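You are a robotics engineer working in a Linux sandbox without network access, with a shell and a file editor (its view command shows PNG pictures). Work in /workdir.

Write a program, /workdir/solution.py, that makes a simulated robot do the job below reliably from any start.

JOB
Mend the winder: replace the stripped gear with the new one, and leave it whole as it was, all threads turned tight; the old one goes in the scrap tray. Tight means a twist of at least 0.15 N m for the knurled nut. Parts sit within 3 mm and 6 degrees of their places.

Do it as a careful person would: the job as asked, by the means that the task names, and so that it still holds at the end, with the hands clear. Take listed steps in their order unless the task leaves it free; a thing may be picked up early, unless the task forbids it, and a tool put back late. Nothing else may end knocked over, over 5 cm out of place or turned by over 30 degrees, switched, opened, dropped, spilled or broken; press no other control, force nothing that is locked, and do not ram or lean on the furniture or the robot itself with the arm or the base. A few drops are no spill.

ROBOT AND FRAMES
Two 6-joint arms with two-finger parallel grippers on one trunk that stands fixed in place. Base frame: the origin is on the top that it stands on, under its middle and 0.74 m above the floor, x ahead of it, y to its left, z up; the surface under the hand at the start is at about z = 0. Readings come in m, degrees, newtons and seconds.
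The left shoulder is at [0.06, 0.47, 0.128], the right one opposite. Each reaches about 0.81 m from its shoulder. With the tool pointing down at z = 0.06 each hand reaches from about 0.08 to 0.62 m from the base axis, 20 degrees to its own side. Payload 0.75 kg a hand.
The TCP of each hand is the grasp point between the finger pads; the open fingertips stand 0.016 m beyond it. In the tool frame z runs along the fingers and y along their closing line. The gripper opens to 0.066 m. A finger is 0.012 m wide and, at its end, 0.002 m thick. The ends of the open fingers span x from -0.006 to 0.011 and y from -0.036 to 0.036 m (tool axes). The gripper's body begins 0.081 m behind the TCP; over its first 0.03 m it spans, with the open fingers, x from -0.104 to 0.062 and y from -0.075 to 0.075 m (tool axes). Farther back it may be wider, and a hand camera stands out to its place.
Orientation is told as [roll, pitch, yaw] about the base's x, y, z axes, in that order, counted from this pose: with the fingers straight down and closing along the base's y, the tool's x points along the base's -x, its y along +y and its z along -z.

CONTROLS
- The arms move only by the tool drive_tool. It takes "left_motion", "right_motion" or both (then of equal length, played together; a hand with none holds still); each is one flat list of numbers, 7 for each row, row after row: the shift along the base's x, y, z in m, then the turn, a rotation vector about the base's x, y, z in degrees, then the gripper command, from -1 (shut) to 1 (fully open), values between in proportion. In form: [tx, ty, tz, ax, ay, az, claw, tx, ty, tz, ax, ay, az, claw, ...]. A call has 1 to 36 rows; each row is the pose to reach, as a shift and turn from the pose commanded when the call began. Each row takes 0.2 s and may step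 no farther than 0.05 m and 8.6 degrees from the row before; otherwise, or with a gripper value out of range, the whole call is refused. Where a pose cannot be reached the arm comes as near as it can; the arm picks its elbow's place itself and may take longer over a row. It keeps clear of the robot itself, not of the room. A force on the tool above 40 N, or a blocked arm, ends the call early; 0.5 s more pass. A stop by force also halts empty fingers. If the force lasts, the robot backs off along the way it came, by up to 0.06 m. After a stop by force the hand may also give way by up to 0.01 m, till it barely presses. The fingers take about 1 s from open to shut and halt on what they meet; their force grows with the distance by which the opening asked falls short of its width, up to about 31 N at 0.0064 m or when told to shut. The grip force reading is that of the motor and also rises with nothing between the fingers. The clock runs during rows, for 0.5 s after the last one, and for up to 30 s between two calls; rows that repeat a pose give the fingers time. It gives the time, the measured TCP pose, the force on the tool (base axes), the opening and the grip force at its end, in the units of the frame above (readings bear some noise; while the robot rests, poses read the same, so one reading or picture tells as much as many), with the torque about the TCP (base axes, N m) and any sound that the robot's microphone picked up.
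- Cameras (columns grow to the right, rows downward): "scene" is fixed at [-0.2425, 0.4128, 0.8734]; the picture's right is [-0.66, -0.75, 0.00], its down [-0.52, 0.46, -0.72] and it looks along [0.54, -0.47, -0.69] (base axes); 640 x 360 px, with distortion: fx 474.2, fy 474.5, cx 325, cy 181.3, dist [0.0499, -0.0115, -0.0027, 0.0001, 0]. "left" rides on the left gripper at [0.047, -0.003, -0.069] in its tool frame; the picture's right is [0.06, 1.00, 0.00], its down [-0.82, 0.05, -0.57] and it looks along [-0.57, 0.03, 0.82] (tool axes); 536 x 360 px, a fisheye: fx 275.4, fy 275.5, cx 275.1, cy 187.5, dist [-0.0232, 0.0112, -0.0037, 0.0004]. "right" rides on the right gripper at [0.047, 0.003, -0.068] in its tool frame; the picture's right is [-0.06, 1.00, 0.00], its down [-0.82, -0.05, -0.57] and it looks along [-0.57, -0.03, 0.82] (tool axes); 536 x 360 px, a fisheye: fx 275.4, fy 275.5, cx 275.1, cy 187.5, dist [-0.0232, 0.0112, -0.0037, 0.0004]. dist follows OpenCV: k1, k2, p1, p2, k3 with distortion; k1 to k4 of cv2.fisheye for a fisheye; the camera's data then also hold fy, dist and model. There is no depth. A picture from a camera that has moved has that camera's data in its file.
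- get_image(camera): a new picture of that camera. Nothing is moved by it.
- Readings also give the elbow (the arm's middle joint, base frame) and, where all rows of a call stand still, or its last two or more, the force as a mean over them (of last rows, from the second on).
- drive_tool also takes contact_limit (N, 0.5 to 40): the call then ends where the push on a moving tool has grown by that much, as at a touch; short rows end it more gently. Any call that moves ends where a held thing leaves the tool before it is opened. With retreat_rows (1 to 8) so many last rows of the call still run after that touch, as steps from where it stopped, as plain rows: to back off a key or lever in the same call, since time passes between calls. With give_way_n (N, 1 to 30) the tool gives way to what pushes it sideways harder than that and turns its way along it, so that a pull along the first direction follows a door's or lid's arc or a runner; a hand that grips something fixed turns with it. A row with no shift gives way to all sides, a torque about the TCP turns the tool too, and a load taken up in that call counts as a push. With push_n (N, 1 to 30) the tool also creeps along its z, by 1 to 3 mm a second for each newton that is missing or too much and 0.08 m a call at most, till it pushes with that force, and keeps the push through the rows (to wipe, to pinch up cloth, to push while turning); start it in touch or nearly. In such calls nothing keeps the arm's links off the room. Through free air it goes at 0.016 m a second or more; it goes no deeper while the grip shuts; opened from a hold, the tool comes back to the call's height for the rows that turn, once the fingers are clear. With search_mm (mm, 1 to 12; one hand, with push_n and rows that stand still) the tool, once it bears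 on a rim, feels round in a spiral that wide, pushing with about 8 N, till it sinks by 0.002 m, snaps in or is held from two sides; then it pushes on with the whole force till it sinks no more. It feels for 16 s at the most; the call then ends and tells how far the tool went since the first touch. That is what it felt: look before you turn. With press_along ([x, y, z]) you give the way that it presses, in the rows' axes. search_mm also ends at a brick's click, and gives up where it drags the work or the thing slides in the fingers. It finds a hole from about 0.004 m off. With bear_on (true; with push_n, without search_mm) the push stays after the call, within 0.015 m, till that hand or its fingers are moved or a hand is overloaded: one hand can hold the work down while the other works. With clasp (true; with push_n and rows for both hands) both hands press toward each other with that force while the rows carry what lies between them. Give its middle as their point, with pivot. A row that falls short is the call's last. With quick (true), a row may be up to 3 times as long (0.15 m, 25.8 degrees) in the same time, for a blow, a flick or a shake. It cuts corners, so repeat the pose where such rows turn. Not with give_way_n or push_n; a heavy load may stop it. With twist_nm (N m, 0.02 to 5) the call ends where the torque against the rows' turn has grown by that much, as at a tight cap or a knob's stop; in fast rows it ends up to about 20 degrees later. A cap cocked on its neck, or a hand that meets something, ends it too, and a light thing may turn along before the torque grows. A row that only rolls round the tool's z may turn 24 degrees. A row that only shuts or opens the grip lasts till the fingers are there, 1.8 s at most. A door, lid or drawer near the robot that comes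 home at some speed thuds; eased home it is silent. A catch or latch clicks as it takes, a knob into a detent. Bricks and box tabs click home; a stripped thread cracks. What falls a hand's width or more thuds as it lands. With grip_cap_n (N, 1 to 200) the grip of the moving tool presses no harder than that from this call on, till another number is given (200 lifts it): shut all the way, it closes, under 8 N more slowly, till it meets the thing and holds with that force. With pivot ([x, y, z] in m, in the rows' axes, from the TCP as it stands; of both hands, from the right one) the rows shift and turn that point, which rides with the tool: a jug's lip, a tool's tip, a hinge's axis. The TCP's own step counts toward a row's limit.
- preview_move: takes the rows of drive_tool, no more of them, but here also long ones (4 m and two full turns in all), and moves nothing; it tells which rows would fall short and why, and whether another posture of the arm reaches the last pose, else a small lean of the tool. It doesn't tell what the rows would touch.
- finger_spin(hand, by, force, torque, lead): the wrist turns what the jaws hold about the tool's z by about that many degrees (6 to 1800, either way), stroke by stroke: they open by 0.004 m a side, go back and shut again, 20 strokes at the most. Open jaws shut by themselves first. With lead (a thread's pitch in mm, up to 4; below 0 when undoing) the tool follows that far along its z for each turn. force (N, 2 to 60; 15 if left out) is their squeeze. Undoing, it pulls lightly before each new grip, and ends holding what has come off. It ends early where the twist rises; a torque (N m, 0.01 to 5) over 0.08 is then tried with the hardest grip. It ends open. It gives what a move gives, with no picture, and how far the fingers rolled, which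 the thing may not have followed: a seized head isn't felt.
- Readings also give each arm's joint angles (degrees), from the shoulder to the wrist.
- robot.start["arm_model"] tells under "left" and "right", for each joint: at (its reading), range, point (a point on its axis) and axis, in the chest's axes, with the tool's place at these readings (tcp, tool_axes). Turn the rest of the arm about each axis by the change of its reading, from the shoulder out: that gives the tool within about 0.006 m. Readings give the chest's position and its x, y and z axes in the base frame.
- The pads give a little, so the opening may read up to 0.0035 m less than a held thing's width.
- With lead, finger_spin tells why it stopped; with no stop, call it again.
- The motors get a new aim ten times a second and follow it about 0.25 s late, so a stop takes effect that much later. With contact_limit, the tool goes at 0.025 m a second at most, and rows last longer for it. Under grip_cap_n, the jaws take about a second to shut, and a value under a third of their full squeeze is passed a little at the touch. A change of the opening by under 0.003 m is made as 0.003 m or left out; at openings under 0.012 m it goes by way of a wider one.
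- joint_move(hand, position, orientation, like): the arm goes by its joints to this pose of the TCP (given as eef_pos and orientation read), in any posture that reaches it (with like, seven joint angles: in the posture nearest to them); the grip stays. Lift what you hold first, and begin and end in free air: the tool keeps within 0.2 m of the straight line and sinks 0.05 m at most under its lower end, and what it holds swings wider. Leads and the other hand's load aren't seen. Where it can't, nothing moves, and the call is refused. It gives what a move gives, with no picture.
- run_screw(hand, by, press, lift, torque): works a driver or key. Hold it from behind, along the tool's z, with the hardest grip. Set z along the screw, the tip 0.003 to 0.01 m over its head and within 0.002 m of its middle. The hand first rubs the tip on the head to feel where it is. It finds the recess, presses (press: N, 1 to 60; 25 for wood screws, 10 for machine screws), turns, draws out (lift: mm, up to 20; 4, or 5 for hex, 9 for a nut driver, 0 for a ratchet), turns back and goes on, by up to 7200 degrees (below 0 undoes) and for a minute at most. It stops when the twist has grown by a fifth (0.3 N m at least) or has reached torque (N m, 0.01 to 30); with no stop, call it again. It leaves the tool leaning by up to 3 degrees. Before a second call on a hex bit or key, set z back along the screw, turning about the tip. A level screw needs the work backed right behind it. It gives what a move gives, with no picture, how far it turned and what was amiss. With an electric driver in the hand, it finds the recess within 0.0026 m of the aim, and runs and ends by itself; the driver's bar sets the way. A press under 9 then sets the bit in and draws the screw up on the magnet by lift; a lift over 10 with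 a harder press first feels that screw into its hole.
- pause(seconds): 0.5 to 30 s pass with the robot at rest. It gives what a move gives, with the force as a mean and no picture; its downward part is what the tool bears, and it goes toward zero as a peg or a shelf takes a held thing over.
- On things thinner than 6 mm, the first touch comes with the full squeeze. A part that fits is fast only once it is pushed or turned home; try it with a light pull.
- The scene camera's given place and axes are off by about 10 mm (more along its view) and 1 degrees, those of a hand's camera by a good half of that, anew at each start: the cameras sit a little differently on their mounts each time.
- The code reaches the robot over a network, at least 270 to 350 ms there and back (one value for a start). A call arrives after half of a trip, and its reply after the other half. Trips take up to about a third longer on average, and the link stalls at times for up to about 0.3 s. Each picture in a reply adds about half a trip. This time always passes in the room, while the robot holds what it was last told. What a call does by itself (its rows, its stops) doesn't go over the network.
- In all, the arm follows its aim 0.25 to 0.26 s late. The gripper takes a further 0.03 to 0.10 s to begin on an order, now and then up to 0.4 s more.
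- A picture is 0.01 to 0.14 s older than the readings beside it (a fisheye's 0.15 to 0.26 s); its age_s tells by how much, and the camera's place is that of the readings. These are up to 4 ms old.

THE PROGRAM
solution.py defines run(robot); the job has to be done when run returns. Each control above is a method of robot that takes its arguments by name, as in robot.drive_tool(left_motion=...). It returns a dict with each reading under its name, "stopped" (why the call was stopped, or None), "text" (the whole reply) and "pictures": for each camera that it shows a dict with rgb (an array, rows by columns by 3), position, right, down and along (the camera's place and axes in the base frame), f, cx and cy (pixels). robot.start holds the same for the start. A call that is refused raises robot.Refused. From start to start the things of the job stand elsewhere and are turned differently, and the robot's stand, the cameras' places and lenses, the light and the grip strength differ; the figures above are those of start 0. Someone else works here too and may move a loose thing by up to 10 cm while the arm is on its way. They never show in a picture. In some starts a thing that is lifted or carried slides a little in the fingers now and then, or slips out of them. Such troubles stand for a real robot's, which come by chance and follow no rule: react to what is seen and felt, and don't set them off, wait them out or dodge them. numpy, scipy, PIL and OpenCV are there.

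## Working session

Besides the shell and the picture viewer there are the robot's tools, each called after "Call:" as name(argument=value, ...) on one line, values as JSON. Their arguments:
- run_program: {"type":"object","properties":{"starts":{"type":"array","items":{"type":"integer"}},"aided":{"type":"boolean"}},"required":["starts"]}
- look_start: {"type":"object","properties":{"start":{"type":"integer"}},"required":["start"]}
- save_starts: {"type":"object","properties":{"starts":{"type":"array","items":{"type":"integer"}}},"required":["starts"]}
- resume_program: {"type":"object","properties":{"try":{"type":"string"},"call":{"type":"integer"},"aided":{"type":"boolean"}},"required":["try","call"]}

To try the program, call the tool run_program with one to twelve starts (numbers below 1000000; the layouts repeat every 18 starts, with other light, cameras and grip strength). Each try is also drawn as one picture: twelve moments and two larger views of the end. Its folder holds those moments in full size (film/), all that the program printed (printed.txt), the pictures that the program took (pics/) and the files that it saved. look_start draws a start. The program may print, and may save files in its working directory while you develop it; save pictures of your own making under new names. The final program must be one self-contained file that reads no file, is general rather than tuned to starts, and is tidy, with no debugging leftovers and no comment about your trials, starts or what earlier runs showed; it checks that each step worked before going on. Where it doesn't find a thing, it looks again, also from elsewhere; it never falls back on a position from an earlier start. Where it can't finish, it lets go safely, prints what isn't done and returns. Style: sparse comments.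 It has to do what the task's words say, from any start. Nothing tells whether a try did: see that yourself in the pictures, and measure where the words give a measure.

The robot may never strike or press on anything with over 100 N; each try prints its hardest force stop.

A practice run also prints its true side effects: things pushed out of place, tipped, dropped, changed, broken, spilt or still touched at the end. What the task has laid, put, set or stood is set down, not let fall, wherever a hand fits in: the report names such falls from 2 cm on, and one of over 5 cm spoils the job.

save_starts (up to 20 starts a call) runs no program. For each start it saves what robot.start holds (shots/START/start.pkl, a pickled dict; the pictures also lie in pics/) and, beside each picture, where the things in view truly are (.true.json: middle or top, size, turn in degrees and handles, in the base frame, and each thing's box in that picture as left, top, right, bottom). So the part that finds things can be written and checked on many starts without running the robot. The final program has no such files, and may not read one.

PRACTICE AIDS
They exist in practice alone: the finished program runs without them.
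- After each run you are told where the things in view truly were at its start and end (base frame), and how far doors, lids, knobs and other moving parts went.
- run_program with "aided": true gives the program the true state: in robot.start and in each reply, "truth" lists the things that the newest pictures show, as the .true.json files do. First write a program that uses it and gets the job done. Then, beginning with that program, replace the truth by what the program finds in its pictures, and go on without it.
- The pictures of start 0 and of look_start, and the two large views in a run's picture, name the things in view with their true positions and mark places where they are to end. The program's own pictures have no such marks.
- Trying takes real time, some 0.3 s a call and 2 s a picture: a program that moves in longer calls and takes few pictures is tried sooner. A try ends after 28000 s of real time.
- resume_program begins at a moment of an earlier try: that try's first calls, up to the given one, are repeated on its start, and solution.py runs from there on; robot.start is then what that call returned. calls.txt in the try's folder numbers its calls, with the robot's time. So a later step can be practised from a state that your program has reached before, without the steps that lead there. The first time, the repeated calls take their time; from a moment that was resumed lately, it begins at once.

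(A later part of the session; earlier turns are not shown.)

Call:
run_program(starts=[54,56,57,58,59,62,65,67,68,69,70,79], aided=true)

```text
start 54: the program ran to its end; ended at 847 s after 363 calls; force stops 0; side effects: none; picture: runs/019_start54/film.png
truly, at the start (base frame, m): yarn winder middle [0.251, -0.088, 0.058], turned -58.0 degrees; crank gear middle [0.222, -0.042, 0.048], turned -58.0 degrees; new gear middle [0.31, 0.138, 0.017], turned -93.0 degrees; gear cover middle [0.243, -0.076, 0.055], turned -58.0 degrees; knurled nut middle [0.224, 0.018, 0.056], turned -58.0 degrees; knurled nut middle [0.263, -0.171, 0.056], turned -58.0 degrees; winder crank middle [0.21, -0.022, 0.089], turned -58.0 degrees; winding cone middle [0.273, -0.123, 0.103], turned -58.0 degrees; scrap tray inside top [0.279, -0.348, 0.004], turned -71.0 degrees; yellow plug lead middle [0.354, -0.567, 0.002]; yellow plug middle [0.222, -0.553, 0.006], turned -130.0 degrees; scrap tray middle [0.279, -0.348, 0.018], turned -71.0 degrees; white plug lead middle [0.354, -0.615, 0.002]; yellow plug middle [0.222, -0.581, 0.006], turned 109.0 degrees; white plug middle [0.222, -0.601, 0.006], turned 129.0 degrees; yellow plug middle [0.494, -0.553, 0.006], turned -130.0 degrees
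truly, at the end (base frame, m): yarn winder middle [0.248, -0.086, 0.058], turned -59.0 degrees; crank gear middle [0.22, -0.039, 0.048], turned -59.0 degrees; spindle gear middle [0.27, -0.121, 0.044], turned -59.0 degrees; gear cover middle [0.241, -0.074, 0.055], turned -59.0 degrees; knurled nut middle [0.222, 0.021, 0.056], turned -112.0 degrees; knurled nut middle [0.26, -0.169, 0.056], turned -70.0 degrees; winder crank middle [0.208, -0.02, 0.089], turned -59.0 degrees; winding cone middle [0.27, -0.121, 0.103], turned -58.0 degrees; stripped gear middle [0.28, -0.349, 0.017], turned -131.0 degrees; scrap tray inside top [0.279, -0.348, 0.004], turned -71.0 degrees; scrap tray middle [0.279, -0.348, 0.018], turned -71.0 degrees; yellow plug middle [0.222, -0.553, 0.006], turned -130.0 degrees; yellow plug lead middle [0.354, -0.567, 0.002]; yellow plug middle [0.222, -0.581, 0.006], turned 109.0 degrees; white plug middle [0.222, -0.601, 0.006], turned 129.0 degrees; white plug lead middle [0.354, -0.615, 0.002]
The winder is mended.

start 56: the program ran to its end; ended at 802 s after 368 calls; force stops 0; side effects: none; picture: runs/019_start56/film.png
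truly, at the start (base frame, m): yarn winder middle [0.25, -0.076, 0.058], turned -61.0 degrees; crank gear middle [0.223, -0.028, 0.048], turned -61.0 degrees; new gear middle [0.269, 0.159, 0.017], turned -89.0 degrees; gear cover middle [0.243, -0.063, 0.055], turned -61.0 degrees; knurled nut middle [0.228, 0.031, 0.056], turned -61.0 degrees; knurled nut middle [0.259, -0.16, 0.056], turned -61.0 degrees; winder crank middle [0.213, -0.009, 0.089], turned -61.0 degrees; winding cone middle [0.27, -0.112, 0.103], turned -61.0 degrees; scrap tray inside top [0.277, -0.337, 0.004], turned -102.0 degrees; scrap tray middle [0.277, -0.337, 0.018], turned -102.0 degrees; yellow plug middle [0.222, -0.553, 0.006], turned -130.0 degrees; yellow plug lead middle [0.354, -0.567, 0.002]; blue spares tray middle [0.269, 0.159, 0.007], turned -89.0 degrees; teal t-shirt middle [0.619, -0.312, 0.03], its own corners (two of the hem, then the upper outer ends) [[0.627, -0.351, 0.004], [0.572, -0.338, 0.001], [0.615, -0.25, 0.001], [0.685, -0.375, 0.001]], the middle of its top edge [0.661, -0.315, 0.003], 20% lying open
truly, at the end (base frame, m): yarn winder middle [0.248, -0.074, 0.058], turned -61.0 degrees; crank gear middle [0.222, -0.026, 0.048], turned -60.0 degrees; spindle gear middle [0.268, -0.11, 0.044], turned -62.0 degrees; gear cover middle [0.241, -0.061, 0.055], turned -61.0 degrees; knurled nut middle [0.226, 0.034, 0.056], turned -157.0 degrees; knurled nut middle [0.257, -0.157, 0.056], turned -42.0 degrees; winder crank middle [0.211, -0.006, 0.089], turned -61.0 degrees; winding cone middle [0.268, -0.11, 0.103], turned -75.0 degrees; stripped gear middle [0.276, -0.341, 0.017], turned -148.0 degrees; scrap tray inside top [0.277, -0.337, 0.004], turned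 -102.0 degrees; scrap tray middle [0.277, -0.337, 0.018], turned -102.0 degrees; yellow plug middle [0.222, -0.553, 0.006], turned -130.0 degrees; yellow plug lead middle [0.354, -0.567, 0.002]; yellow plug middle [0.222, -0.581, 0.006], turned 109.0 degrees; white plug middle [0.222, -0.601, 0.006], turned 129.0 degrees; white plug lead middle [0.354, -0.615, 0.002]
The winder is mended.

start 57: the program ran to its end; ended at 338 s after 146 calls; force stops 0; side effects: none; picture: runs/019_start57/film.png
truly, at the start (base frame, m): yarn winder middle [0.333, -0.104, 0.058], turned -64.0 degrees; crank gear middle [0.309, -0.054, 0.048], turned -64.0 degrees; new gear middle [0.315, 0.205, 0.017], turned -113.0 degrees; gear cover middle [0.327, -0.09, 0.055], turned -64.0 degrees; knurled nut middle [0.318, 0.005, 0.056], turned -64.0 degrees; knurled nut middle [0.337, -0.188, 0.056], turned -64.0 degrees; winder crank middle [0.3, -0.034, 0.089], turned -64.0 degrees; winding cone middle [0.351, -0.141, 0.103], turned -64.0 degrees; scrap tray inside top [0.268, -0.376, 0.004], turned -78.0 degrees; scrap tray middle [0.268, -0.376, 0.018], turned -78.0 degrees; winder leaflet middle [0.6, 0.275, 0.133], turned -86.0 degrees; yellow plug middle [0.222, -0.553, 0.006], turned -130.0 degrees; yellow plug lead middle [0.354, -0.567, 0.002]; yellow plug middle [0.222, -0.581, 0.006], turned 109.0 degrees; white plug middle [0.222, -0.601, 0.006], turned 129.0 degrees; white plug lead middle [0.354, -0.615, 0.002]
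truly, at the end (base frame, m): yarn winder middle [0.331, -0.104, 0.058], turned -64.0 degrees; crank gear middle [0.306, -0.055, 0.048], turned -64.0 degrees; spindle gear middle [0.349, -0.141, 0.044], turned -64.0 degrees; new gear middle [0.315, 0.205, 0.017], turned -113.0 degrees; gear cover middle [0.325, -0.09, 0.055], turned -63.0 degrees; knurled nut middle [0.183, -0.057, 0.007], turned -74.0 degrees; knurled nut middle [0.26, -0.223, 0.007], turned -126.0 degrees; winder crank middle [0.169, 0.021, 0.021], turned 15.0 degrees; winding cone middle [0.392, -0.309, 0.047], turned -30.0 degrees; scrap tray inside top [0.268, -0.376, 0.004], turned -78.0 degrees; scrap tray middle [0.268, -0.376, 0.018], turned -78.0 degrees; yellow plug middle [0.222, -0.553, 0.006], turned -130.0 degrees; yellow plug lead middle [0.354, -0.567, 0.002]; yellow plug middle [0.222, -0.581, 0.006], turned 109.0 degrees; white plug middle [0.222, -0.601, 0.006], turned 129.0 degrees; white plug lead middle [0.354, -0.615, 0.002]
Stopped: there is no room to lay the cover. Not done: take off the cover; lay the old gear in the scrap tray; fit the new gear; fit the cover; fit the crank nut; fit the cone nut; fit the crank; fit the cone; clear the hands.

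start 58: the program ran to its end; ended at 801 s after 369 calls; force stops 0; side effects: none; picture: runs/019_start58/film.png
truly, at the start (base frame, m): yarn winder middle [0.253, -0.11, 0.058], turned -121.0 degrees; crank gear middle [0.281, -0.063, 0.048], turned -121.0 degrees; new gear middle [0.268, 0.206, 0.017], turned -65.0 degrees; gear cover middle [0.26, -0.098, 0.055], turned -121.0 degrees; knurled nut middle [0.334, -0.037, 0.056], turned -121.0 degrees; knurled nut middle [0.185, -0.16, 0.056], turned -121.0 degrees; winder crank middle [0.292, -0.044, 0.089], turned -121.0 degrees; winding cone middle [0.232, -0.146, 0.103], turned -121.0 degrees; scrap tray inside top [0.291, -0.38, 0.004], turned -128.0 degrees; scrap tray middle [0.291, -0.38, 0.018], turned -128.0 degrees; yellow plug lead middle [0.354, -0.567, 0.002]; yellow plug middle [0.222, -0.553, 0.006], turned -130.0 degrees; yellow plug middle [0.222, -0.581, 0.006], turned 109.0 degrees; blue spares tray middle [0.268, 0.206, 0.007], turned -65.0 degrees; teal t-shirt middle [0.619, -0.313, 0.03], its own corners (two of the hem, then the upper outer ends) [[0.627, -0.351, 0.004], [0.572, -0.338, 0.001], [0.615, -0.25, 0.001], [0.685, -0.375, 0.001]], the middle of its top edge [0.661, -0.315, 0.003], 20% lying open; yellow plug middle [0.494, -0.553, 0.006], turned -130.0 degrees
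truly, at the end (base frame, m): yarn winder middle [0.253, -0.111, 0.058], turned -121.0 degrees; crank gear middle [0.281, -0.064, 0.048], turned -121.0 degrees; spindle gear middle [0.232, -0.147, 0.044], turned -121.0 degrees; new gear middle [0.251, -0.114, 0.031], turned -104.0 degrees; gear cover middle [0.261, -0.099, 0.055], turned -121.0 degrees; knurled nut middle [0.335, -0.038, 0.056], turned 180.0 degrees; knurled nut middle [0.185, -0.16, 0.056], turned 147.0 degrees; winder crank middle [0.293, -0.044, 0.089], turned -121.0 degrees; winding cone middle [0.232, -0.147, 0.103], turned -167.0 degrees; stripped gear middle [0.291, -0.381, 0.017], turned -166.0 degrees; scrap tray inside top [0.291, -0.38, 0.004], turned -128.0 degrees; scrap tray middle [0.291, -0.38, 0.018], turned -128.0 degrees; yellow plug middle [0.222, -0.553, 0.006], turned -130.0 degrees; yellow plug lead middle [0.354, -0.567, 0.002]; yellow plug middle [0.222, -0.581, 0.006], turned 109.0 degrees; white plug middle [0.222, -0.601, 0.006], turned 129.0 degrees
The winder is mended.

start 59: the program ran to its end; ended at 764 s after 343 calls; force stops 0; side effects: none; picture: runs/019_start59/film.png
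truly, at the start (base frame, m): yarn winder middle [0.194, -0.085, 0.058], turned -125.0 degrees; crank gear middle [0.226, -0.04, 0.048], turned -125.0 degrees; new gear middle [0.31, 0.157, 0.017], turned -119.0 degrees; gear cover middle [0.203, -0.073, 0.055], turned -125.0 degrees; knurled nut middle [0.282, -0.018, 0.056], turned -125.0 degrees; knurled nut middle [0.123, -0.129, 0.056], turned -125.0 degrees; winder crank middle [0.239, -0.022, 0.089], turned -125.0 degrees; winding cone middle [0.17, -0.119, 0.103], turned -125.0 degrees; scrap tray inside top [0.276, -0.35, 0.004], turned -73.0 degrees; scrap tray middle [0.276, -0.35, 0.018], turned -73.0 degrees; yellow plug lead middle [0.354, -0.567, 0.002]; yellow plug middle [0.494, -0.553, 0.006], turned -130.0 degrees; yellow plug middle [0.222, -0.553, 0.006], turned -130.0 degrees; white plug lead middle [0.354, -0.615, 0.002]; yellow plug middle [0.494, -0.581, 0.006], turned 109.0 degrees; yellow plug middle [0.222, -0.581, 0.006], turned 109.0 degrees
truly, at the end (base frame, m): yarn winder middle [0.195, -0.086, 0.058], turned -126.0 degrees; crank gear middle [0.226, -0.041, 0.048], turned -124.0 degrees; spindle gear middle [0.171, -0.12, 0.044], turned -128.0 degrees; new gear middle [0.193, -0.089, 0.031], turned -159.0 degrees; gear cover middle [0.203, -0.074, 0.055], turned -125.0 degrees; knurled nut middle [0.282, -0.02, 0.056], turned -149.0 degrees; knurled nut middle [0.123, -0.13, 0.056], turned 161.0 degrees; winder crank middle [0.239, -0.022, 0.089], turned -124.0 degrees; winding cone middle [0.171, -0.12, 0.103], turned -173.0 degrees; stripped gear middle [0.275, -0.349, 0.017], turned -131.0 degrees; scrap tray inside top [0.276, -0.349, 0.004], turned -73.0 degrees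; scrap tray middle [0.276, -0.349, 0.018], turned -73.0 degrees; yellow plug middle [0.222, -0.553, 0.006], turned -130.0 degrees; yellow plug lead middle [0.354, -0.567, 0.002]; yellow plug middle [0.222, -0.581, 0.006], turned 109.0 degrees; white plug middle [0.222, -0.601, 0.006], turned 129.0 degrees
The winder is mended.

start 62: the program ran to its end; ended at 785 s after 346 calls; force stops 0; side effects: none; picture: runs/019_start62/film.png
truly, at the start (base frame, m): yarn winder middle [0.16, -0.075, 0.058], turned -76.0 degrees; crank gear middle [0.147, -0.022, 0.048], turned -76.0 degrees; new gear middle [0.243, 0.162, 0.017], turned -102.0 degrees; gear cover middle [0.156, -0.061, 0.055], turned -76.0 degrees; knurled nut middle [0.167, 0.035, 0.056], turned -76.0 degrees; knurled nut middle [0.146, -0.158, 0.056], turned -76.0 degrees; winder crank middle [0.141, 0.0, 0.089], turned -76.0 degrees; winding cone middle [0.169, -0.115, 0.103], turned -76.0 degrees; scrap tray inside top [0.243, -0.338, 0.004], turned -95.0 degrees; scrap tray middle [0.243, -0.338, 0.018], turned -95.0 degrees; yellow plug lead middle [0.304, -0.567, 0.002]; yellow plug middle [0.444, -0.553, 0.006], turned -130.0 degrees; teal t-shirt middle [0.569, -0.313, 0.03], its own corners (two of the hem, then the upper outer ends) [[0.577, -0.351, 0.004], [0.522, -0.338, 0.001], [0.565, -0.25, 0.001], [0.635, -0.375, 0.001]], the middle of its top edge [0.611, -0.315, 0.003], 20% lying open; winder leaflet middle [0.536, 0.202, 0.133], turned -80.0 degrees; yellow plug middle [0.444, -0.581, 0.006], turned 109.0 degrees; yellow plug middle [0.172, -0.553, 0.006], turned -130.0 degrees
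truly, at the end (base frame, m): yarn winder middle [0.159, -0.077, 0.058], turned -77.0 degrees; crank gear middle [0.147, -0.024, 0.048], turned -77.0 degrees; new gear middle [0.16, -0.08, 0.031], turned -91.0 degrees; gear cover middle [0.156, -0.064, 0.055], turned -76.0 degrees; knurled nut middle [0.167, 0.033, 0.056], turned -121.0 degrees; knurled nut middle [0.145, -0.16, 0.056], turned -93.0 degrees; winder crank middle [0.141, -0.002, 0.089], turned -77.0 degrees; winding cone middle [0.169, -0.117, 0.103], turned -91.0 degrees; stripped gear middle [0.242, -0.338, 0.017], turned -130.0 degrees; scrap tray inside top [0.243, -0.337, 0.004], turned -95.0 degrees; scrap tray middle [0.243, -0.337, 0.018], turned -95.0 degrees; yellow plug lead middle [0.304, -0.567, 0.002]; yellow plug middle [0.172, -0.553, 0.006], turned -130.0 degrees; white plug lead middle [0.304, -0.615, 0.002]; yellow plug middle [0.444, -0.553, 0.006], turned -130.0 degrees; yellow plug middle [0.172, -0.581, 0.006], turned 109.0 degrees
The winder is mended.

start 65: the program ran to its end; ended at 844 s after 369 calls; force stops 0; side effects: none; picture: runs/019_start65/film.png
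truly, at the start (base frame, m): yarn winder middle [0.288, -0.068, 0.058], turned -95.0 degrees; crank gear middle [0.293, -0.013, 0.048], turned -95.0 degrees; new gear middle [0.266, 0.226, 0.017], turned -99.0 degrees; gear cover middle [0.29, -0.053, 0.055], turned -95.0 degrees; knurled nut middle [0.33, 0.034, 0.056], turned -95.0 degrees; knurled nut middle [0.249, -0.142, 0.056], turned -95.0 degrees; winder crank middle [0.295, 0.01, 0.089], turned -95.0 degrees; winding cone middle [0.285, -0.108, 0.103], turned -95.0 degrees; scrap tray inside top [0.278, -0.308, 0.004], turned -95.0 degrees; scrap tray middle [0.278, -0.308, 0.018], turned -95.0 degrees; yellow plug lead middle [0.354, -0.517, 0.002]; yellow plug middle [0.222, -0.503, 0.006], turned -130.0 degrees; yellow plug middle [0.222, -0.531, 0.006], turned 109.0 degrees; yellow plug middle [0.494, -0.503, 0.006], turned -130.0 degrees; white plug lead middle [0.354, -0.565, 0.002]; white plug middle [0.222, -0.551, 0.006], turned 129.0 degrees
truly, at the end (base frame, m): yarn winder middle [0.284, -0.063, 0.058], turned -92.0 degrees; crank gear middle [0.286, -0.009, 0.048], turned -92.0 degrees; spindle gear middle [0.283, -0.105, 0.044], turned -92.0 degrees; gear cover middle [0.285, -0.049, 0.055], turned -92.0 degrees; knurled nut middle [0.321, 0.04, 0.056], turned -116.0 degrees; knurled nut middle [0.249, -0.139, 0.056], turned 173.0 degrees; winder crank middle [0.287, 0.014, 0.089], turned -92.0 degrees; winding cone middle [0.283, -0.105, 0.103], turned -109.0 degrees; stripped gear middle [0.278, -0.307, 0.017], turned -148.0 degrees; scrap tray inside top [0.278, -0.307, 0.004], turned -95.0 degrees; yellow plug middle [0.222, -0.503, 0.006], turned -130.0 degrees; yellow plug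 lead middle [0.354, -0.517, 0.002]; yellow plug middle [0.222, -0.531, 0.006], turned 109.0 degrees; white plug middle [0.222, -0.551, 0.006], turned 129.0 degrees; scrap tray middle [0.278, -0.307, 0.018], turned -95.0 degrees; white plug lead middle [0.354, -0.565, 0.002]
Setback: the crank is not where it should be.
The winder is mended.

start 67: the program ran to its end; ended at 788 s after 347 calls; force stops 0; side effects: none; picture: runs/019_start67/film.png
truly, at the start (base frame, m): yarn winder middle [0.141, -0.078, 0.058], turned -96.0 degrees; crank gear middle [0.147, -0.023, 0.048], turned -96.0 degrees; new gear middle [0.296, 0.159, 0.017], turned -68.0 degrees; gear cover middle [0.142, -0.063, 0.055], turned -96.0 degrees; knurled nut middle [0.184, 0.024, 0.056], turned -96.0 degrees; knurled nut middle [0.1, -0.151, 0.056], turned -96.0 degrees; winder crank middle [0.149, -0.001, 0.089], turned -96.0 degrees; winding cone middle [0.137, -0.118, 0.103], turned -96.0 degrees; scrap tray inside top [0.272, -0.341, 0.004], turned -91.0 degrees; scrap tray middle [0.272, -0.341, 0.018], turned -91.0 degrees; yellow plug middle [0.222, -0.553, 0.006], turned -130.0 degrees; yellow plug lead middle [0.354, -0.567, 0.002]; yellow plug middle [0.222, -0.581, 0.006], turned 109.0 degrees; white plug middle [0.222, -0.601, 0.006], turned 129.0 degrees; white plug lead middle [0.354, -0.615, 0.002]; white plug middle [0.222, -0.629, 0.006], turned 104.0 degrees
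truly, at the end (base frame, m): yarn winder middle [0.141, -0.08, 0.058], turned -96.0 degrees; crank gear middle [0.147, -0.026, 0.048], turned -96.0 degrees; spindle gear middle [0.137, -0.121, 0.044], turned -95.0 degrees; new gear middle [0.141, -0.083, 0.031], turned -144.0 degrees; gear cover middle [0.142, -0.065, 0.055], turned -95.0 degrees; knurled nut middle [0.185, 0.021, 0.056], turned 128.0 degrees; knurled nut middle [0.101, -0.153, 0.056], turned 139.0 degrees; winder crank middle [0.149, -0.003, 0.089], turned -96.0 degrees; winding cone middle [0.137, -0.121, 0.103], turned -50.0 degrees; stripped gear middle [0.273, -0.342, 0.017], turned -148.0 degrees; scrap tray inside top [0.273, -0.341, 0.004], turned -91.0 degrees; scrap tray middle [0.273, -0.341, 0.018], turned -91.0 degrees; yellow plug middle [0.222, -0.553, 0.006], turned -130.0 degrees; yellow plug lead middle [0.354, -0.567, 0.002]; yellow plug middle [0.222, -0.581, 0.006], turned 109.0 degrees; white plug middle [0.222, -0.601, 0.006], turned 129.0 degrees
The winder is mended.

start 68: the program ran to its end; ended at 826 s after 366 calls; force stops 0; side effects: none; picture: runs/019_start68/film.png
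truly, at the start (base frame, m): yarn winder middle [0.314, -0.093, 0.058], turned -99.0 degrees; new gear middle [0.308, 0.147, 0.017], turned -101.0 degrees; gear cover middle [0.316, -0.079, 0.055], turned -99.0 degrees; knurled nut middle [0.363, 0.005, 0.056], turned -99.0 degrees; knurled nut middle [0.269, -0.164, 0.056], turned -99.0 degrees; winder crank middle [0.326, -0.017, 0.089], turned -99.0 degrees; winding cone middle [0.307, -0.134, 0.103], turned -99.0 degrees; scrap tray inside top [0.257, -0.342, 0.004], turned -80.0 degrees; scrap tray middle [0.257, -0.342, 0.018], turned -80.0 degrees; yellow plug lead middle [0.354, -0.567, 0.002]; teal t-shirt middle [0.619, -0.312, 0.03], its own corners (two of the hem, then the upper outer ends) [[0.627, -0.351, 0.004], [0.572, -0.338, 0.001], [0.615, -0.25, 0.001], [0.685, -0.375, 0.001]], the middle of its top edge [0.661, -0.315, 0.003], 20% lying open; yellow plug middle [0.222, -0.553, 0.006], turned -130.0 degrees; winder leaflet middle [0.569, 0.167, 0.133], turned -93.0 degrees; yellow plug middle [0.494, -0.553, 0.006], turned -130.0 degrees; yellow plug middle [0.222, -0.581, 0.006], turned 109.0 degrees; white plug lead middle [0.354, -0.615, 0.002]
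truly, at the end (base frame, m): yarn winder middle [0.305, -0.087, 0.058], turned -94.0 degrees; crank gear middle [0.309, -0.032, 0.048], turned -95.0 degrees; spindle gear middle [0.301, -0.128, 0.044], turned -94.0 degrees; gear cover middle [0.305, -0.072, 0.055], turned -94.0 degrees; knurled nut middle [0.345, 0.015, 0.056], turned 121.0 degrees; knurled nut middle [0.266, -0.162, 0.056], turned 170.0 degrees; winder crank middle [0.31, -0.01, 0.089], turned -94.0 degrees; winding cone middle [0.301, -0.128, 0.103], turned -77.0 degrees; stripped gear middle [0.254, -0.345, 0.017], turned -147.0 degrees; scrap tray inside top [0.257, -0.342, 0.004], turned -80.0 degrees; scrap tray middle [0.257, -0.342, 0.018], turned -80.0 degrees; yellow plug middle [0.222, -0.553, 0.006], turned -130.0 degrees; yellow plug lead middle [0.354, -0.567, 0.002]; yellow plug middle [0.222, -0.581, 0.006], turned 109.0 degrees; white plug middle [0.222, -0.601, 0.006], turned 129.0 degrees; white plug lead middle [0.354, -0.615, 0.002]
The winder is mended.

start 69: the program ran to its end; ended at 784 s after 351 calls; force stops 0; side effects: none; picture: runs/019_start69/film.png
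truly, at the start (base frame, m): yarn winder middle [0.261, -0.077, 0.058], turned -138.0 degrees; crank gear middle [0.302, -0.04, 0.048], turned -138.0 degrees; new gear middle [0.305, 0.186, 0.017], turned -67.0 degrees; gear cover middle [0.272, -0.067, 0.055], turned -138.0 degrees; knurled nut middle [0.361, -0.031, 0.056], turned -138.0 degrees; knurled nut middle [0.182, -0.104, 0.056], turned -138.0 degrees; winder crank middle [0.319, -0.025, 0.089], turned -138.0 degrees; winding cone middle [0.231, -0.104, 0.103], turned -138.0 degrees; scrap tray inside top [0.273, -0.34, 0.004], turned -94.0 degrees; scrap tray middle [0.273, -0.34, 0.018], turned -94.0 degrees; winder leaflet middle [0.561, 0.268, 0.133], turned -101.0 degrees; yellow plug middle [0.222, -0.553, 0.006], turned -130.0 degrees; yellow plug lead middle [0.354, -0.567, 0.002]; yellow plug middle [0.222, -0.581, 0.006], turned 109.0 degrees; white plug middle [0.222, -0.601, 0.006], turned 129.0 degrees; white plug lead middle [0.354, -0.615, 0.002]
truly, at the end (base frame, m): yarn winder middle [0.262, -0.079, 0.058], turned -138.0 degrees; crank gear middle [0.303, -0.042, 0.048], turned -138.0 degrees; spindle gear middle [0.232, -0.107, 0.044], turned -137.0 degrees; new gear middle [0.259, -0.081, 0.031], turned -122.0 degrees; gear cover middle [0.274, -0.069, 0.055], turned -138.0 degrees; knurled nut middle [0.362, -0.033, 0.056], turned 151.0 degrees; knurled nut middle [0.183, -0.106, 0.056], turned 141.0 degrees; winder crank middle [0.32, -0.027, 0.089], turned -138.0 degrees; winding cone middle [0.232, -0.107, 0.103], turned 162.0 degrees; stripped gear middle [0.274, -0.34, 0.017], turned -147.0 degrees; scrap tray inside top [0.274, -0.34, 0.004], turned -94.0 degrees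; scrap tray middle [0.274, -0.34, 0.018], turned -94.0 degrees; yellow plug middle [0.222, -0.553, 0.006], turned -130.0 degrees; yellow plug lead middle [0.354, -0.567, 0.002]; yellow plug middle [0.222, -0.581, 0.006], turned 109.0 degrees; white plug middle [0.222, -0.601, 0.006], turned 129.0 degrees
The winder is mended.

start 70: the program ran to its end; ended at 857 s after 375 calls; force stops 0; side effects: none; picture: runs/019_start70/film.png
truly, at the start (base frame, m): yarn winder middle [0.198, -0.039, 0.058], turned -119.0 degrees; new gear middle [0.314, 0.205, 0.017], turned -92.0 degrees; gear cover middle [0.205, -0.026, 0.055], turned -119.0 degrees; knurled nut middle [0.278, 0.037, 0.056], turned -119.0 degrees; knurled nut middle [0.132, -0.09, 0.056], turned -119.0 degrees; winder crank middle [0.235, 0.029, 0.089], turned -119.0 degrees; winding cone middle [0.178, -0.075, 0.103], turned -119.0 degrees; scrap tray inside top [0.261, -0.333, 0.004], turned -93.0 degrees; yellow plug lead middle [0.354, -0.517, 0.002]; scrap tray middle [0.261, -0.333, 0.018], turned -93.0 degrees; yellow plug middle [0.494, -0.503, 0.006], turned -130.0 degrees; yellow plug middle [0.494, -0.531, 0.006], turned 109.0 degrees; white plug lead middle [0.354, -0.565, 0.002]; white plug middle [0.494, -0.551, 0.006], turned 129.0 degrees; winder leaflet middle [0.61, 0.293, 0.133], turned -87.0 degrees; yellow plug middle [0.222, -0.503, 0.006], turned -130.0 degrees
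truly, at the end (base frame, m): yarn winder middle [0.2, -0.043, 0.058], turned -120.0 degrees; crank gear middle [0.227, 0.005, 0.048], turned -120.0 degrees; spindle gear middle [0.179, -0.078, 0.044], turned -120.0 degrees; new gear middle [0.198, -0.045, 0.031], turned -137.0 degrees; gear cover middle [0.208, -0.029, 0.055], turned -120.0 degrees; knurled nut middle [0.281, 0.031, 0.056], turned -25.0 degrees; knurled nut middle [0.132, -0.093, 0.056], turned 119.0 degrees; winder crank middle [0.239, 0.024, 0.089], turned -120.0 degrees; winding cone middle [0.179, -0.078, 0.103], turned -72.0 degrees; stripped gear middle [0.262, -0.333, 0.017], turned -163.0 degrees; scrap tray inside top [0.261, -0.333, 0.004], turned -93.0 degrees; yellow plug middle [0.222, -0.503, 0.006], turned -130.0 degrees; yellow plug lead middle [0.354, -0.517, 0.002]; scrap tray middle [0.261, -0.333, 0.018], turned -93.0 degrees; yellow plug middle [0.222, -0.531, 0.006], turned 109.0 degrees; white plug middle [0.222, -0.551, 0.006], turned 129.0 degrees
The winder is mended.

start 79: the program ran to its end; ended at 424 s after 196 calls; force stops 10, the hardest at 59 N; side effects: none; picture: runs/019_start79/film.png
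truly, at the start (base frame, m): yarn winder middle [0.351, -0.094, 0.058], turned -112.0 degrees; crank gear middle [0.372, -0.043, 0.048], turned -112.0 degrees; new gear middle [0.282, 0.178, 0.017], turned -94.0 degrees; gear cover middle [0.357, -0.08, 0.055], turned -112.0 degrees; knurled nut middle [0.422, -0.009, 0.056], turned -112.0 degrees; knurled nut middle [0.291, -0.152, 0.056], turned -112.0 degrees; winder crank middle [0.381, -0.022, 0.089], turned -112.0 degrees; winding cone middle [0.336, -0.131, 0.103], turned -112.0 degrees; scrap tray inside top [0.285, -0.334, 0.004], turned -75.0 degrees; scrap tray middle [0.285, -0.334, 0.018], turned -75.0 degrees; winder leaflet middle [0.564, 0.285, 0.133], turned -86.0 degrees; yellow plug middle [0.222, -0.553, 0.006], turned -130.0 degrees; blue spares tray middle [0.282, 0.178, 0.007], turned -94.0 degrees; yellow plug middle [0.222, -0.581, 0.006], turned 109.0 degrees; yellow plug lead middle [0.354, -0.567, 0.002]; white plug middle [0.222, -0.601, 0.006], turned 129.0 degrees
truly, at the end (base frame, m): yarn winder middle [0.322, -0.012, 0.058], turned -85.0 degrees; crank gear middle [0.318, 0.042, 0.048], turned -85.0 degrees; spindle gear middle [0.326, -0.053, 0.044], turned -85.0 degrees; new gear middle [0.279, 0.186, 0.017], turned -90.0 degrees; gear cover middle [0.321, 0.002, 0.055], turned -86.0 degrees; knurled nut middle [0.346, 0.095, 0.062], turned -20.0 degrees; knurled nut middle [0.137, -0.183, 0.007], turned -145.0 degrees; winder crank middle [0.189, -0.197, 0.021], turned -106.0 degrees; winding cone middle [0.451, -0.227, 0.047], turned -121.0 degrees; scrap tray inside top [0.285, -0.334, 0.004], turned -75.0 degrees; scrap tray middle [0.285, -0.334, 0.018], turned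 -75.0 degrees; yellow plug middle [0.222, -0.553, 0.006], turned -130.0 degrees; yellow plug lead middle [0.354, -0.567, 0.002]; yellow plug middle [0.222, -0.581, 0.006], turned 109.0 degrees; white plug middle [0.222, -0.601, 0.006], turned 129.0 degrees; white plug lead middle [0.354, -0.615, 0.002]
Setback: stopped in row 10 (left hand): the held thing left the tool; the commanded pose is now the measured one.
Setback: the left hand was held up on its way.
Setback: stopped in row 4 (left hand): the force on the tool passed its limit at 43 N (the readings are from after the stop); the commanded pose is now the measured one.
Setback: stopped in row 6 (left hand): the force on the tool passed its limit at 46 N (the readings are from after the stop); the commanded pose is now the measured one.
Setback: stopped in row 6 (left hand): the force on the tool passed its limit at 53 N (the readings are from after the stop); the commanded pose is now the measured one.
Setback: stopped in row 6 (left hand): the force on the tool passed its limit at 55 N (the readings are from after the stop); the commanded pose is now the measured one.
Setback: stopped in row 6 (left hand): the force on the tool passed its limit at 54 N (the readings are from after the stop); the commanded pose is now the measured one.
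Setback: stopped in row 6 (left hand): the force on the tool passed its limit at 59 N (the readings are from after the stop); the commanded pose is now the measured one.
Setback: stopped in row 6 (left hand): the force on the tool passed its limit at 56 N (the readings are from after the stop); the commanded pose is now the measured one.
Setback: stopped in row 6 (left hand): the force on the tool passed its limit at 53 N (the readings are from after the stop); the commanded pose is now the measured one.
Setback: stopped in row 6 (left hand): the force on the tool passed its limit at 56 N (the readings are from after the stop); the commanded pose is now the measured one.
Setback: stopped in row 6 (left hand): the force on the tool passed its limit at 52 N (the readings are from after the stop); the commanded pose is now the measured one.
Stopped: the step kept going wrong. Not done: take off the crank nut; take off the cover; lay the old gear in the scrap tray; fit the new gear; fit the cover; fit the crank nut; fit the cone nut; fit the crank; fit the cone; clear the hands.
```

```bash
cd /workdir; export PYTHONPATH=$PYTHONPATH:tmp; cat tmp/ev.sh; grep -n "=====" runs/019_start79/dev.txt; awk '/===== 4/{p=1} p' runs/019_start79/dev.txt | cut -c1-230 | head -170
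```

```text
# ev.sh RUN [from] [to]: the main events of a run
awk -v a=${2:-0} -v b=${3:-99999} 'BEGIN{on=0} /^ *[0-9]+ +[0-9]+ /{on=($1>=a && $1<=b)} on' /workdir/runs/$1/dev.txt | grep -vE "best \[|evidence|trial |choose_spot.*[0-9]/-?[0-9]+ ->|picture |  teeth|withdraw|RAISED in (take|park|put_on|find|discard|free_hands|survey)|search [lr]" | sed -E 's/ +/ /g; s/-> None //; s/\[ /[/g; s/look (left|right)( [a-z ]+)? -> \[[a-z ,]*\]/look\2/; s/the force on the tool changed by.*/contact/' | cut -c1-${4:-150}
1:   0     0  ===== 0 look over the table
52:  10    21  ===== 1 take off the cone
86:  29    56  ===== 2 take off the crank
118:  45    82  ===== 3 take off the cone nut
189:  77   173  ===== 4 take off the crank nut
  77   173  ===== 4 take off the crank nut
  77   173  take crank nut None
  77   173      choose_spot left crank nut [ 0.  0. 20.]/-101 -> [0.1553,[395. 125.   0.]/-60] tilt 0
  77   173      choose_spot right crank nut [ 0.  0. 20.]/4 -> [0.2381,[260. -25.   0.]/-30] tilt 0
  77   173    choose_grip crank nut None -> [left,,[ 0.  0. 20.]/-101,False] lean 0
  77   173    withdraw right
  79   181      travel right [ 300.  -446.6  280. ]/0 0.066 -> None hand [ 300.1 -447.7  279.2]/-0 lean 0.2 j7 6 Fz -0.8 gap 65.5
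  81   189    travel left [423.1   0.8  97.2]/148 0.0414 -> None hand [422.7   6.5  97.1]/148 lean 3.6 j7 160 Fz -1.2 gap 41.0
  82   189    picture left ->  hand [422.7   6.5  97.1]/148 lean 3.6 j7 160 Fz -1.2 gap 41.0
  82   189    look left crank nut -> [winder,cover] winder 0.89 crank nut 0.43 / winder 0.96 (3)
                      crank nut: true [-105.4   34.    56. ] yaw 0 tilt 0 | err [-0.6 -1.  -0.1] yaw 0.0 tilt 0.0
  82   189    evidence [425.1  -2.2  49. ]/-112 -> [,] 1502 0.87
  84   193    picture left ->  hand [425.5  -0.5  67.7]/148 lean 3.7 j7 159 Fz -0.3 gap 41.0
  84   193    look left crank nut -> [winder,cover] winder 0.88 crank nut 0.44 / winder 0.96 (3)
                      crank nut: true [-105.4   34.    56. ] yaw 0 tilt 0 | err [-0.6 -1.  -0.1] yaw 0.0 tilt 0.0
  84   193    evidence [425.2  -2.3  49. ]/-112 -> [,] 1612 0.87
  85   195    align [424.9  -1.9  69. ]/147 -> 0.001877 miss [-0.6  1.4 -1.5]
  85   195    undo left crank nut
  86   195        picture left ->  hand [425.5  -3.2  70.4]/147 lean 4.5 j7 159 Fz 0.0 gap 41.0
  86   195        look left crank nut -> [winder,crank nut,cover] winder 0.96 crank nut 0.93
                      crank nut: true [-105.4   34.    56. ] yaw 0 tilt 0 | err [ 0.3 -0.9  1.1] yaw 0.0 tilt 0.0
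  87   198        align [425.1  -2.1  71.9]/147 -> 0.001784 miss [-0.9  1.6 -2.5]
  88   199        align [425.1  -2.1  71.9]/147 -> 0.002229 miss [-0.1 -0.1  5.3]
  89   201        align [425.1  -2.1  71.9]/147 -> 0.002651 miss [-0.1  0.   4.8]
  90   202        align [425.1  -2.1  71.9]/147 -> 0.002401 miss [ 0.3 -0.6  0.1]
  90   202      set_round left crank nut -> 0.001244 out 0
  92   210        picture left ->  hand [426.3  -2.2  67.3]/147 lean 3.6 j7 160 Fz 1.1 gap 41.4
  92   210        look left crank nut -> [winder,crank nut,cover] winder 0.92 crank nut 0.89
                      crank nut: true [-105.    33.1   57. ] yaw -38 tilt 0 | err [-0.1  0.1  1.3] yaw 38.0 tilt 0.0
  93   212        align [423.9  -0.9  72.6]/147 -> 0.004155 miss [-2.  -0.7 -1.3]
  94   214        align [423.9  -0.9  72.6]/147 -> 0.002244 miss [-0.   0.5 -7.3]
  95   216        align [423.9  -0.9  72.6]/147 -> 0.003663 miss [ 0.6 -0.1  0. ]
  95   216      set_round left crank nut -> 0.002373 out 1
  97   224        picture left ->  hand [425.   -1.4  70.6]/147 lean 4.1 j7 160 Fz 0.0 gap 41.6
  97   224        look left crank nut -> [winder,crank nut,cover] winder 0.94 crank nut 0.97
                      crank nut: true [-105.    33.6   58. ] yaw -74 tilt 0 | err [-0.2 -0.5  1.2] yaw 74.0 tilt 0.0
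  98   226        align [422.8  -0.1  73.3]/147 -> 0.003055 miss [-0.3 -0.4  3.1]
  99   228        align [422.8  -0.1  73.3]/147 -> 0.001632 miss [-1.   0.1  3.1]
 100   229        align [422.8  -0.1  73.3]/147 -> 0.001827 miss [ 0.1  0.3 -5.1]
 101   231        align [422.8  -0.1  73.3]/147 -> 0.002552 miss [ 0.1 -0.7  1.8]
 101   231      set_round left crank nut -> 0.003299 out 2
 103   238        picture left ->  hand [423.3  -0.7  69. ]/147 lean 3.5 j7 160 Fz 1.1 gap 41.0
 103   238        look left crank nut -> [winder,crank nut,cover] winder 0.94 crank nut 0.98
                      crank nut: true [-104.7   32.7   59. ] yaw -116 tilt 0 | err [-0.5  0.4  1.1] yaw 116.0 tilt 0.0
 104   241        align [421.4   1.   73.9]/147 -> 0.003388 miss [-0.7  1.3 -2.9]
 105   242        align [421.4   1.   73.9]/147 -> 0.002056 miss [-1.1 -1.2  2.8]
 106   244        align [421.4   1.   73.9]/147 -> 0.002133 miss [-0.1  0.   4. ]
 107   246        align [421.4   1.   73.9]/147 -> 0.002015 miss [-0.9  0.5 -4.7]
 108   247        align [421.4   1.   73.9]/147 -> 0.002551 miss [0.1 0.1 4. ]
 108   247      set_round left crank nut -> 0.004176 out 3
 110   255        picture left ->  hand [423.    2.   69.5]/147 lean 3.0 j7 160 Fz 0.3 gap 41.4
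 110   255        look left crank nut -> [winder,crank nut,cover] winder 0.82 crank nut 0.96
                      crank nut: true [-105.6   32.9   60. ] yaw -160 tilt 0 | err [0.4 0.2 0.6] yaw 160.0 tilt 0.0
 111   257        align [419.1   3.8  74.3]/147 -> 0.005166 miss [-1.7 -2.2  1.7]
 112   259        align [419.1   3.8  74.3]/147 -> 0.002928 miss [-0.2  0.5  2.4]
 112   259      set_round left crank nut -> 0.00466 out 4
 114   267        picture left ->  hand [419.7   4.4  78.5]/147 lean 2.9 j7 160 Fz -0.5 gap 41.6
 114   267        look left crank nut -> [winder,crank nut,cover] winder 0.89 crank nut 0.91
                      crank nut: true [-104.7   33.8   60. ] yaw 162 tilt 0 | err [-0.5 -0.6  1.1] yaw -162.0 tilt 0.0
 115   269        align [416.3   6.2  74.6]/147 -> 0.004357 miss [-1.8 -0.3  1.6]
 115   269      set_round left crank nut -> 0.005198 out 5
 117   277        picture left ->  hand [416.7   6.6  71.5]/147 lean 1.2 j7 160 Fz -0.7 gap 41.4
 117   277        look left crank nut -> [winder,crank nut,cover] winder 0.80 crank nut 0.97
                      crank nut: true [-104.4   33.4   61. ] yaw 112 tilt 0 | err [-0.9 -0.4  1.2] yaw -112.0 tilt 0.0
 118   279        align [414.4   8.1  75.2]/147 -> 0.003599 miss [-0.3  1.1  3. ]
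 119   280        align [414.4   8.1  75.2]/147 -> 0.001904 miss [ 0.3  0.3 -2.4]
 119   280      set_round left crank nut -> 0.006296 out 6
 121   288        picture left ->  hand [414.2   8.5  78.4]/147 lean 0.4 j7 160 Fz -1.8 gap 41.6
 121   288        look left crank nut -> [winder,crank nut,cover] winder 0.90 crank nut 0.88
                      crank nut: true [-104.4   33.4   62. ] yaw 70 tilt 0 | err [-0.7 -0.2  0.5] yaw -70.0 tilt 0.0
 122   290        align [413.8   8.5  75.2]/146 -> 0.001702 miss [ 0.6  0.  -1.8]
 122   290      set_round left crank nut -> 0.00658 out 7
 124   295    picture left ->  hand [415.1   9.7  81.1]/106 lean 0.6 j7 -160 Fz 0.0 gap 24.9
 124   295    look left crank nut -> [winder,crank nut,cover] winder 0.88 crank nut 0.88
                      crank nut: true [-105.4   33.1   62. ] yaw 30 tilt 1 | err [-0.5 -0.2 -0.5] yaw -29.9 tilt 0.5
 126   297    picture left ->  hand [413.8  10.4  79.4]/106 lean 1.0 j7 -160 Fz -0.5 gap 24.9
 126   297    look left crank nut -> [winder,crank nut,cover] winder 0.89 crank nut 0.85
                      crank nut: true [-104.4   33.4   62. ] yaw 30 tilt 0 | err [-1.  -0.3 -0.6] yaw -30.0 tilt 1.1
 126   297  park left crank nut
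 126   297    choose_spot right cover [ 9.9  0.  24. ]/90 -> [0.241,[200. -10.   0.]/-90] tilt 0
 126   297    choose_spot left crank nut [-1.  -0.6 24.6]/-145 [] -> [0.1434,[410. 125.   0.]/-150] tilt 0
 127   301      !! drive_tool {} ['stopped in row 10 (left hand): the held thing left the tool; the commanded pose is now the measured one'] stopped in row 10 (left hand): the held thing left the tool; the commanded pose is now th
 127   301      RAISED in travel stopped in row 10 (left hand): the held thing left the tool; the commanded pose is now the measured one
 127   301    RAISED in park stopped in row 10 (left hand): the held thing left the tool; the commanded pose is now the measured one
 127   301  free_hands 
 129   304    jaws 0.018 -> None hand [413.6 129.7  40.9]/65 lean 0.4 j7 -110 Fz 0.3 gap 18.1
 130   305  find crank nut
 131   310    travel left [401.6 138.7 220. ]/-44 0.066 -> None hand [400.4 139.3 218.7]/-44 lean 0.4 j7 -1 Fz -1.2 gap 65.5
 132   310    picture left ->  hand [400.4 139.3 218.7]/-44 lean 0.4 j7 -1 Fz -1.2 gap 65.5
 132   310    look left -> [] winder 0.01 cover 0.01 (6)
                      winder: abs err [ 12.2 -29. ] yaw -12.2 true [337. -51.] -96
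 132   310    search left crank nut 0.2
 132   310      evidence [413.7  10.3  55. ]/-108 -> [,] -238 -0.98
 132   310      evidence [391.4  46.3  17.2]/0 -> [,] 460 0.99
 132   310      evidence [387.8  43.8  26.5]/70 -> [,] 494 0.99
 132   310      evidence [393.3  44.5  30.3]/123 -> [,] 411 0.98
 132   310      trial left crank nut -> 0.9778  err [-40.7 -43.3   2.7] yaw -165.8 tilt 39.1
 132   310      evidence [385.8  57.3  59.4]/77 -> [,] 542 0.95
 132   310      trial left crank nut -> 0.96  err [-38.2 -40.7  -6.1] yaw 117.2 tilt 1.0
 132   310      evidence [386.8  58.4  49. ]/0 -> [,] 563 0.99
 132   310      trial left crank nut -> 0.9524  err [-38.2 -39.8  -5.1] yaw -132.6 tilt 61.0
 132   310      evidence [389.4  52.3  53.5]/110 -> [,] 570 0.99
 132   310      look left crank nut -> [crank nut] winder 0.03 crank nut 0.91 cover 0.00 / crank nut 0.96 (7)
                      crank nut: true [-105.    33.2   62. ] yaw -9 tilt 0 | err [-38.4 -40.5  -5. ] yaw 117.2 tilt 0.9
 132   310     -> True true [-105.    33.2   62. ] yaw -9 tilt 0 | err [-38.4 -40.5  -5. ] yaw 117.2 tilt 0.9
 133   315    travel left [372.9  58.8 124.6]/-1 0.066 -> None hand [372.8  57.9 123.5]/-1 lean 0.3 j7 -53 Fz -0.1 gap 65.5
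 134   315    picture left ->  hand [372.8  57.9 123.5]/-1 lean 0.3 j7 -53 Fz -0.1 gap 65.5
 134   315    look left -> [] winder 0.20 (6)
                      winder: abs err [ 12.2 -29. ] yaw -12.2 true [337. -51.] -96
 134   315    search left crank nut 0.03
 134   315      evidence [413.7  10.3  55. ]/-108 -> [,] -515 -0.99
 134   315      evidence [414.3  63.7  -0. ]/0 -> [,] 821 0.95
 134   315      evidence [417.8  59.4   9.3]/152 -> [,] 905 0.95
 134   315      evidence [391.7  58.5  13.1]/-2 -> [,] 726 0.95
 134   315      trial left crank nut -> 0.8214  err [-37.6 -42.1   4.7] yaw -85.1 tilt 29.9
 134   315      evidence [388.8  58.2  60.7]/158 -> [,] 1401 0.84
 134   315      trial left crank nut -> 0.8727  err [-39.2 -39.9  -3.7] yaw 117.2 tilt 1.6
 134   315      evidence [388.   59.2  51.4]/-0 -> [,] 1383 0.86
 134   315      trial left crank nut -> 0.7647  err [-37.5 -41.1  -2.6] yaw 131.5 tilt 116.7
 134   315      evidence [380.2  56.7  62.5]/7 -> [,] 1532 0.95
 134   315      look left crank nut -> [crank nut] winder 0.02 crank nut 0.93 cover 0.07 / crank nut 0.86 (7)
                      crank nut: true [-105.    33.2   62. ] yaw -9 tilt 0 | err [-37.4 -40.4  -2.1] yaw 117.2 tilt 1.4
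 134   315     -> True true [-105.    33.2   62. ] yaw -9 tilt 0 | err [-37.4 -40.4  -2.1] yaw 117.2 tilt 1.4
 134   315  take crank nut None
 134   315      choose_spot left crank nut [ 0.  0. 20.]/-52 -> [0.129,[410. 125.   0.]/0] tilt 0
 134   315    choose_grip crank nut None -> [left,,[ 0.  0. 20.]/-52,False] lean 0
 135   321    travel left [386.2  56.9 101.1]/-52 0.0414 -> None hand [385.9  57.2 101.1]/-52 lean 1.5 j7 -2 Fz 0.0 gap 41.6
 136   321    picture left ->  hand [385.9  57.2 101.1]/-52 lean 1.5 j7 -2 Fz 0.0 gap 41.6
 136   321    look left crank nut -> [crank nut] winder 0.00 crank nut 0.81 cover 0.00 / crank nut 0.81 (7)
                      crank nut: true [-105.    33.2   62. ] yaw -9 tilt 0 | err [-36.5 -40.4  -2.2] yaw 117.2 tilt 0.8
 138   326    picture left ->  hand [385.   56.   73.6]/-52 lean 0.7 j7 -1 Fz -1.2 gap 41.6
 138   326    look left crank nut -> [crank nut] winder 0.01 crank nut 0.75 cover 0.00 / crank nut 0.76 (7)
                      crank nut: true [-105.    33.2   62. ] yaw -9 tilt 0 | err [-35.3 -39.9  -2.4] yaw 117.2 tilt 1.4
 139   328    align [387.   55.3  72.7]/-52 -> 0.001981 miss [-0.5  0.9  0. ]
 140   330    jaws 0 -> None hand [387.6  54.2  72.7]/-51 lean 1.3 j7 -2 Fz 0.5 gap 24.9
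 141   330    picture left ->  hand [387.6  54.2  72.7]/-51 lean 1.3 j7 -2 Fz 0.5 gap 24.9
 141   330    look left crank nut -> [crank nut] winder 0.00 crank nut 0.69 cover 0.00 / crank nut 0.69 (7)
                      crank nut: true [-105.    33.2   62. ] yaw -9 tilt 0 | err [-35.3 -40.2  -2.3] yaw 117.2 tilt 1.4
 143   332    picture left ->  hand [384.5  53.   83.1]/-51 lean 2.0 j7 -2 Fz -12.2 gap 24.9
 143   332    look left crank nut -> [crank nut] winder 0.01 crank nut 0.78 cover 0.02 / crank nut 0.78 (7)
                      crank nut: true [-105.3   33.    72. ] yaw -10 tilt 2 | err [-33.2 -42.6  -2.1] yaw 118.0 tilt 2.2
 143   332  park left crank nut
 143   332    choose_spot right cover [ 9.9  0.  24. ]/90 -> [0.3416,[200. -10.   0.]/-90] tilt 0
 143   332    choose_spot left crank nut [ 0.8 -1.2 20.2]/-51 [] -> [0.1318,[410. 125.   0.]/0] tilt 0
 144   336      RAISED in travel the left hand was held up on its way
 144   336    RAISED in park the left hand was held up on its way
 144   336  free_hands 
 147   340    picture left ->  hand [372.9  67.8  83.8]/-57 lean 5.5 j7 5 Fz -13.5 gap 24.9
 147   340    look left crank nut -> [crank nut] winder 0.00 crank nut 0.83 cover 0.00 / crank nut 0.83 (7)
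                      crank nut: true [-104.6   34.2   73. ] yaw -12 tilt 3 | err [-42.2 -57.2  -2.4] yaw 114.8 tilt 4.6
 147   340    park left crank nut
 147   340      choose_spot right cover [ 9.9  0.  24. ]/90 -> [0.3417,[200. -10.   0.]/-90] tilt 0
 147   340      choose_spot left crank nut [-0.3  0.  20.2]/-51 [] -> [0.1267,[410. 125.   0.]/0] tilt 0
 148   343      travel left [409.7 125.   35.2]/-51 -> None hand [373.6  77.8  64.2]/-56 lean 5.2 j7 6 Fz 22.1 gap 24.3
 149   343      picture left ->  hand [373.6  77.8  64.2]/-56 lean 5.2 j7 6 Fz 22.1 gap 24.3
 149   343      look left crank nut -> [crank nut] winder 0.00 crank nut 0.68 cover 0.00 / crank nut 0.71 (7)
                      crank nut: true [-104.6   34.2   62. ] yaw -11 tilt 0 | err [-51.1 -58.8  -4.1] yaw 114.0 tilt 4.6
 150   346        !! drive_tool {} ['stopped in row 4 (left hand): the force on the tool passed its limit at 43 N (the readings are from after the stop); the commanded pose is now the measured one'] stopped in row 4 (left hand): t
 150   346        RAISED in lower stopped in row 4 (left hand): the force on the tool passed its limit at 43 N (the readings are from after the stop); the commanded pose is now the measured one
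 150   346      RAISED in park stopped in row 4 (left hand): the force on the tool passed its limit at 43 N (the readings are from after the stop); the commanded pose is now the measured one
 150   346    RAISED in free_hands stopped in row 4 (left hand): the force on the tool passed its limit at 43 N (the readings are from after the stop); the commanded pose is now the measured one
 150   346  free_hands 
 153   349    picture left ->  hand [366.1  79.5  71.7]/-56 lean 3.8 j7 6 Fz -13.8 gap 24.3
 153   349    look left crank nut -> [crank nut] winder 0.00 crank nut 0.71 cover 0.00 / crank nut 0.71 (7)
                      crank nut: true [-104.4   33.8   68. ] yaw -13 tilt 2 | err [-50.9 -66.7  -2. ] yaw 116.0 tilt 3.1
 153   349    park left crank nut
 153   349      choose_spot right cover [ 9.9  0.  24. ]/90 -> [0.3418,[200. -10.   0.]/-90] tilt 0
 153   349      choose_spot left crank nut [-0.9  1.4 12.7]/-51 [] -> [0.1372,[410. 125.   0.]/30] tilt 0
 154   353        !! drive_tool {} ['stopped in row 6 (left hand): the force on the tool passed its limit at 46 N (the readings are from after the stop); the commanded pose is now the measured one'] stopped in row 6 (left hand): t
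 154   353        RAISED in travel stopped in row 6 (left hand): the force on the tool passed its limit at 46 N (the readings are from after the stop); the commanded pose is now the measured one
```

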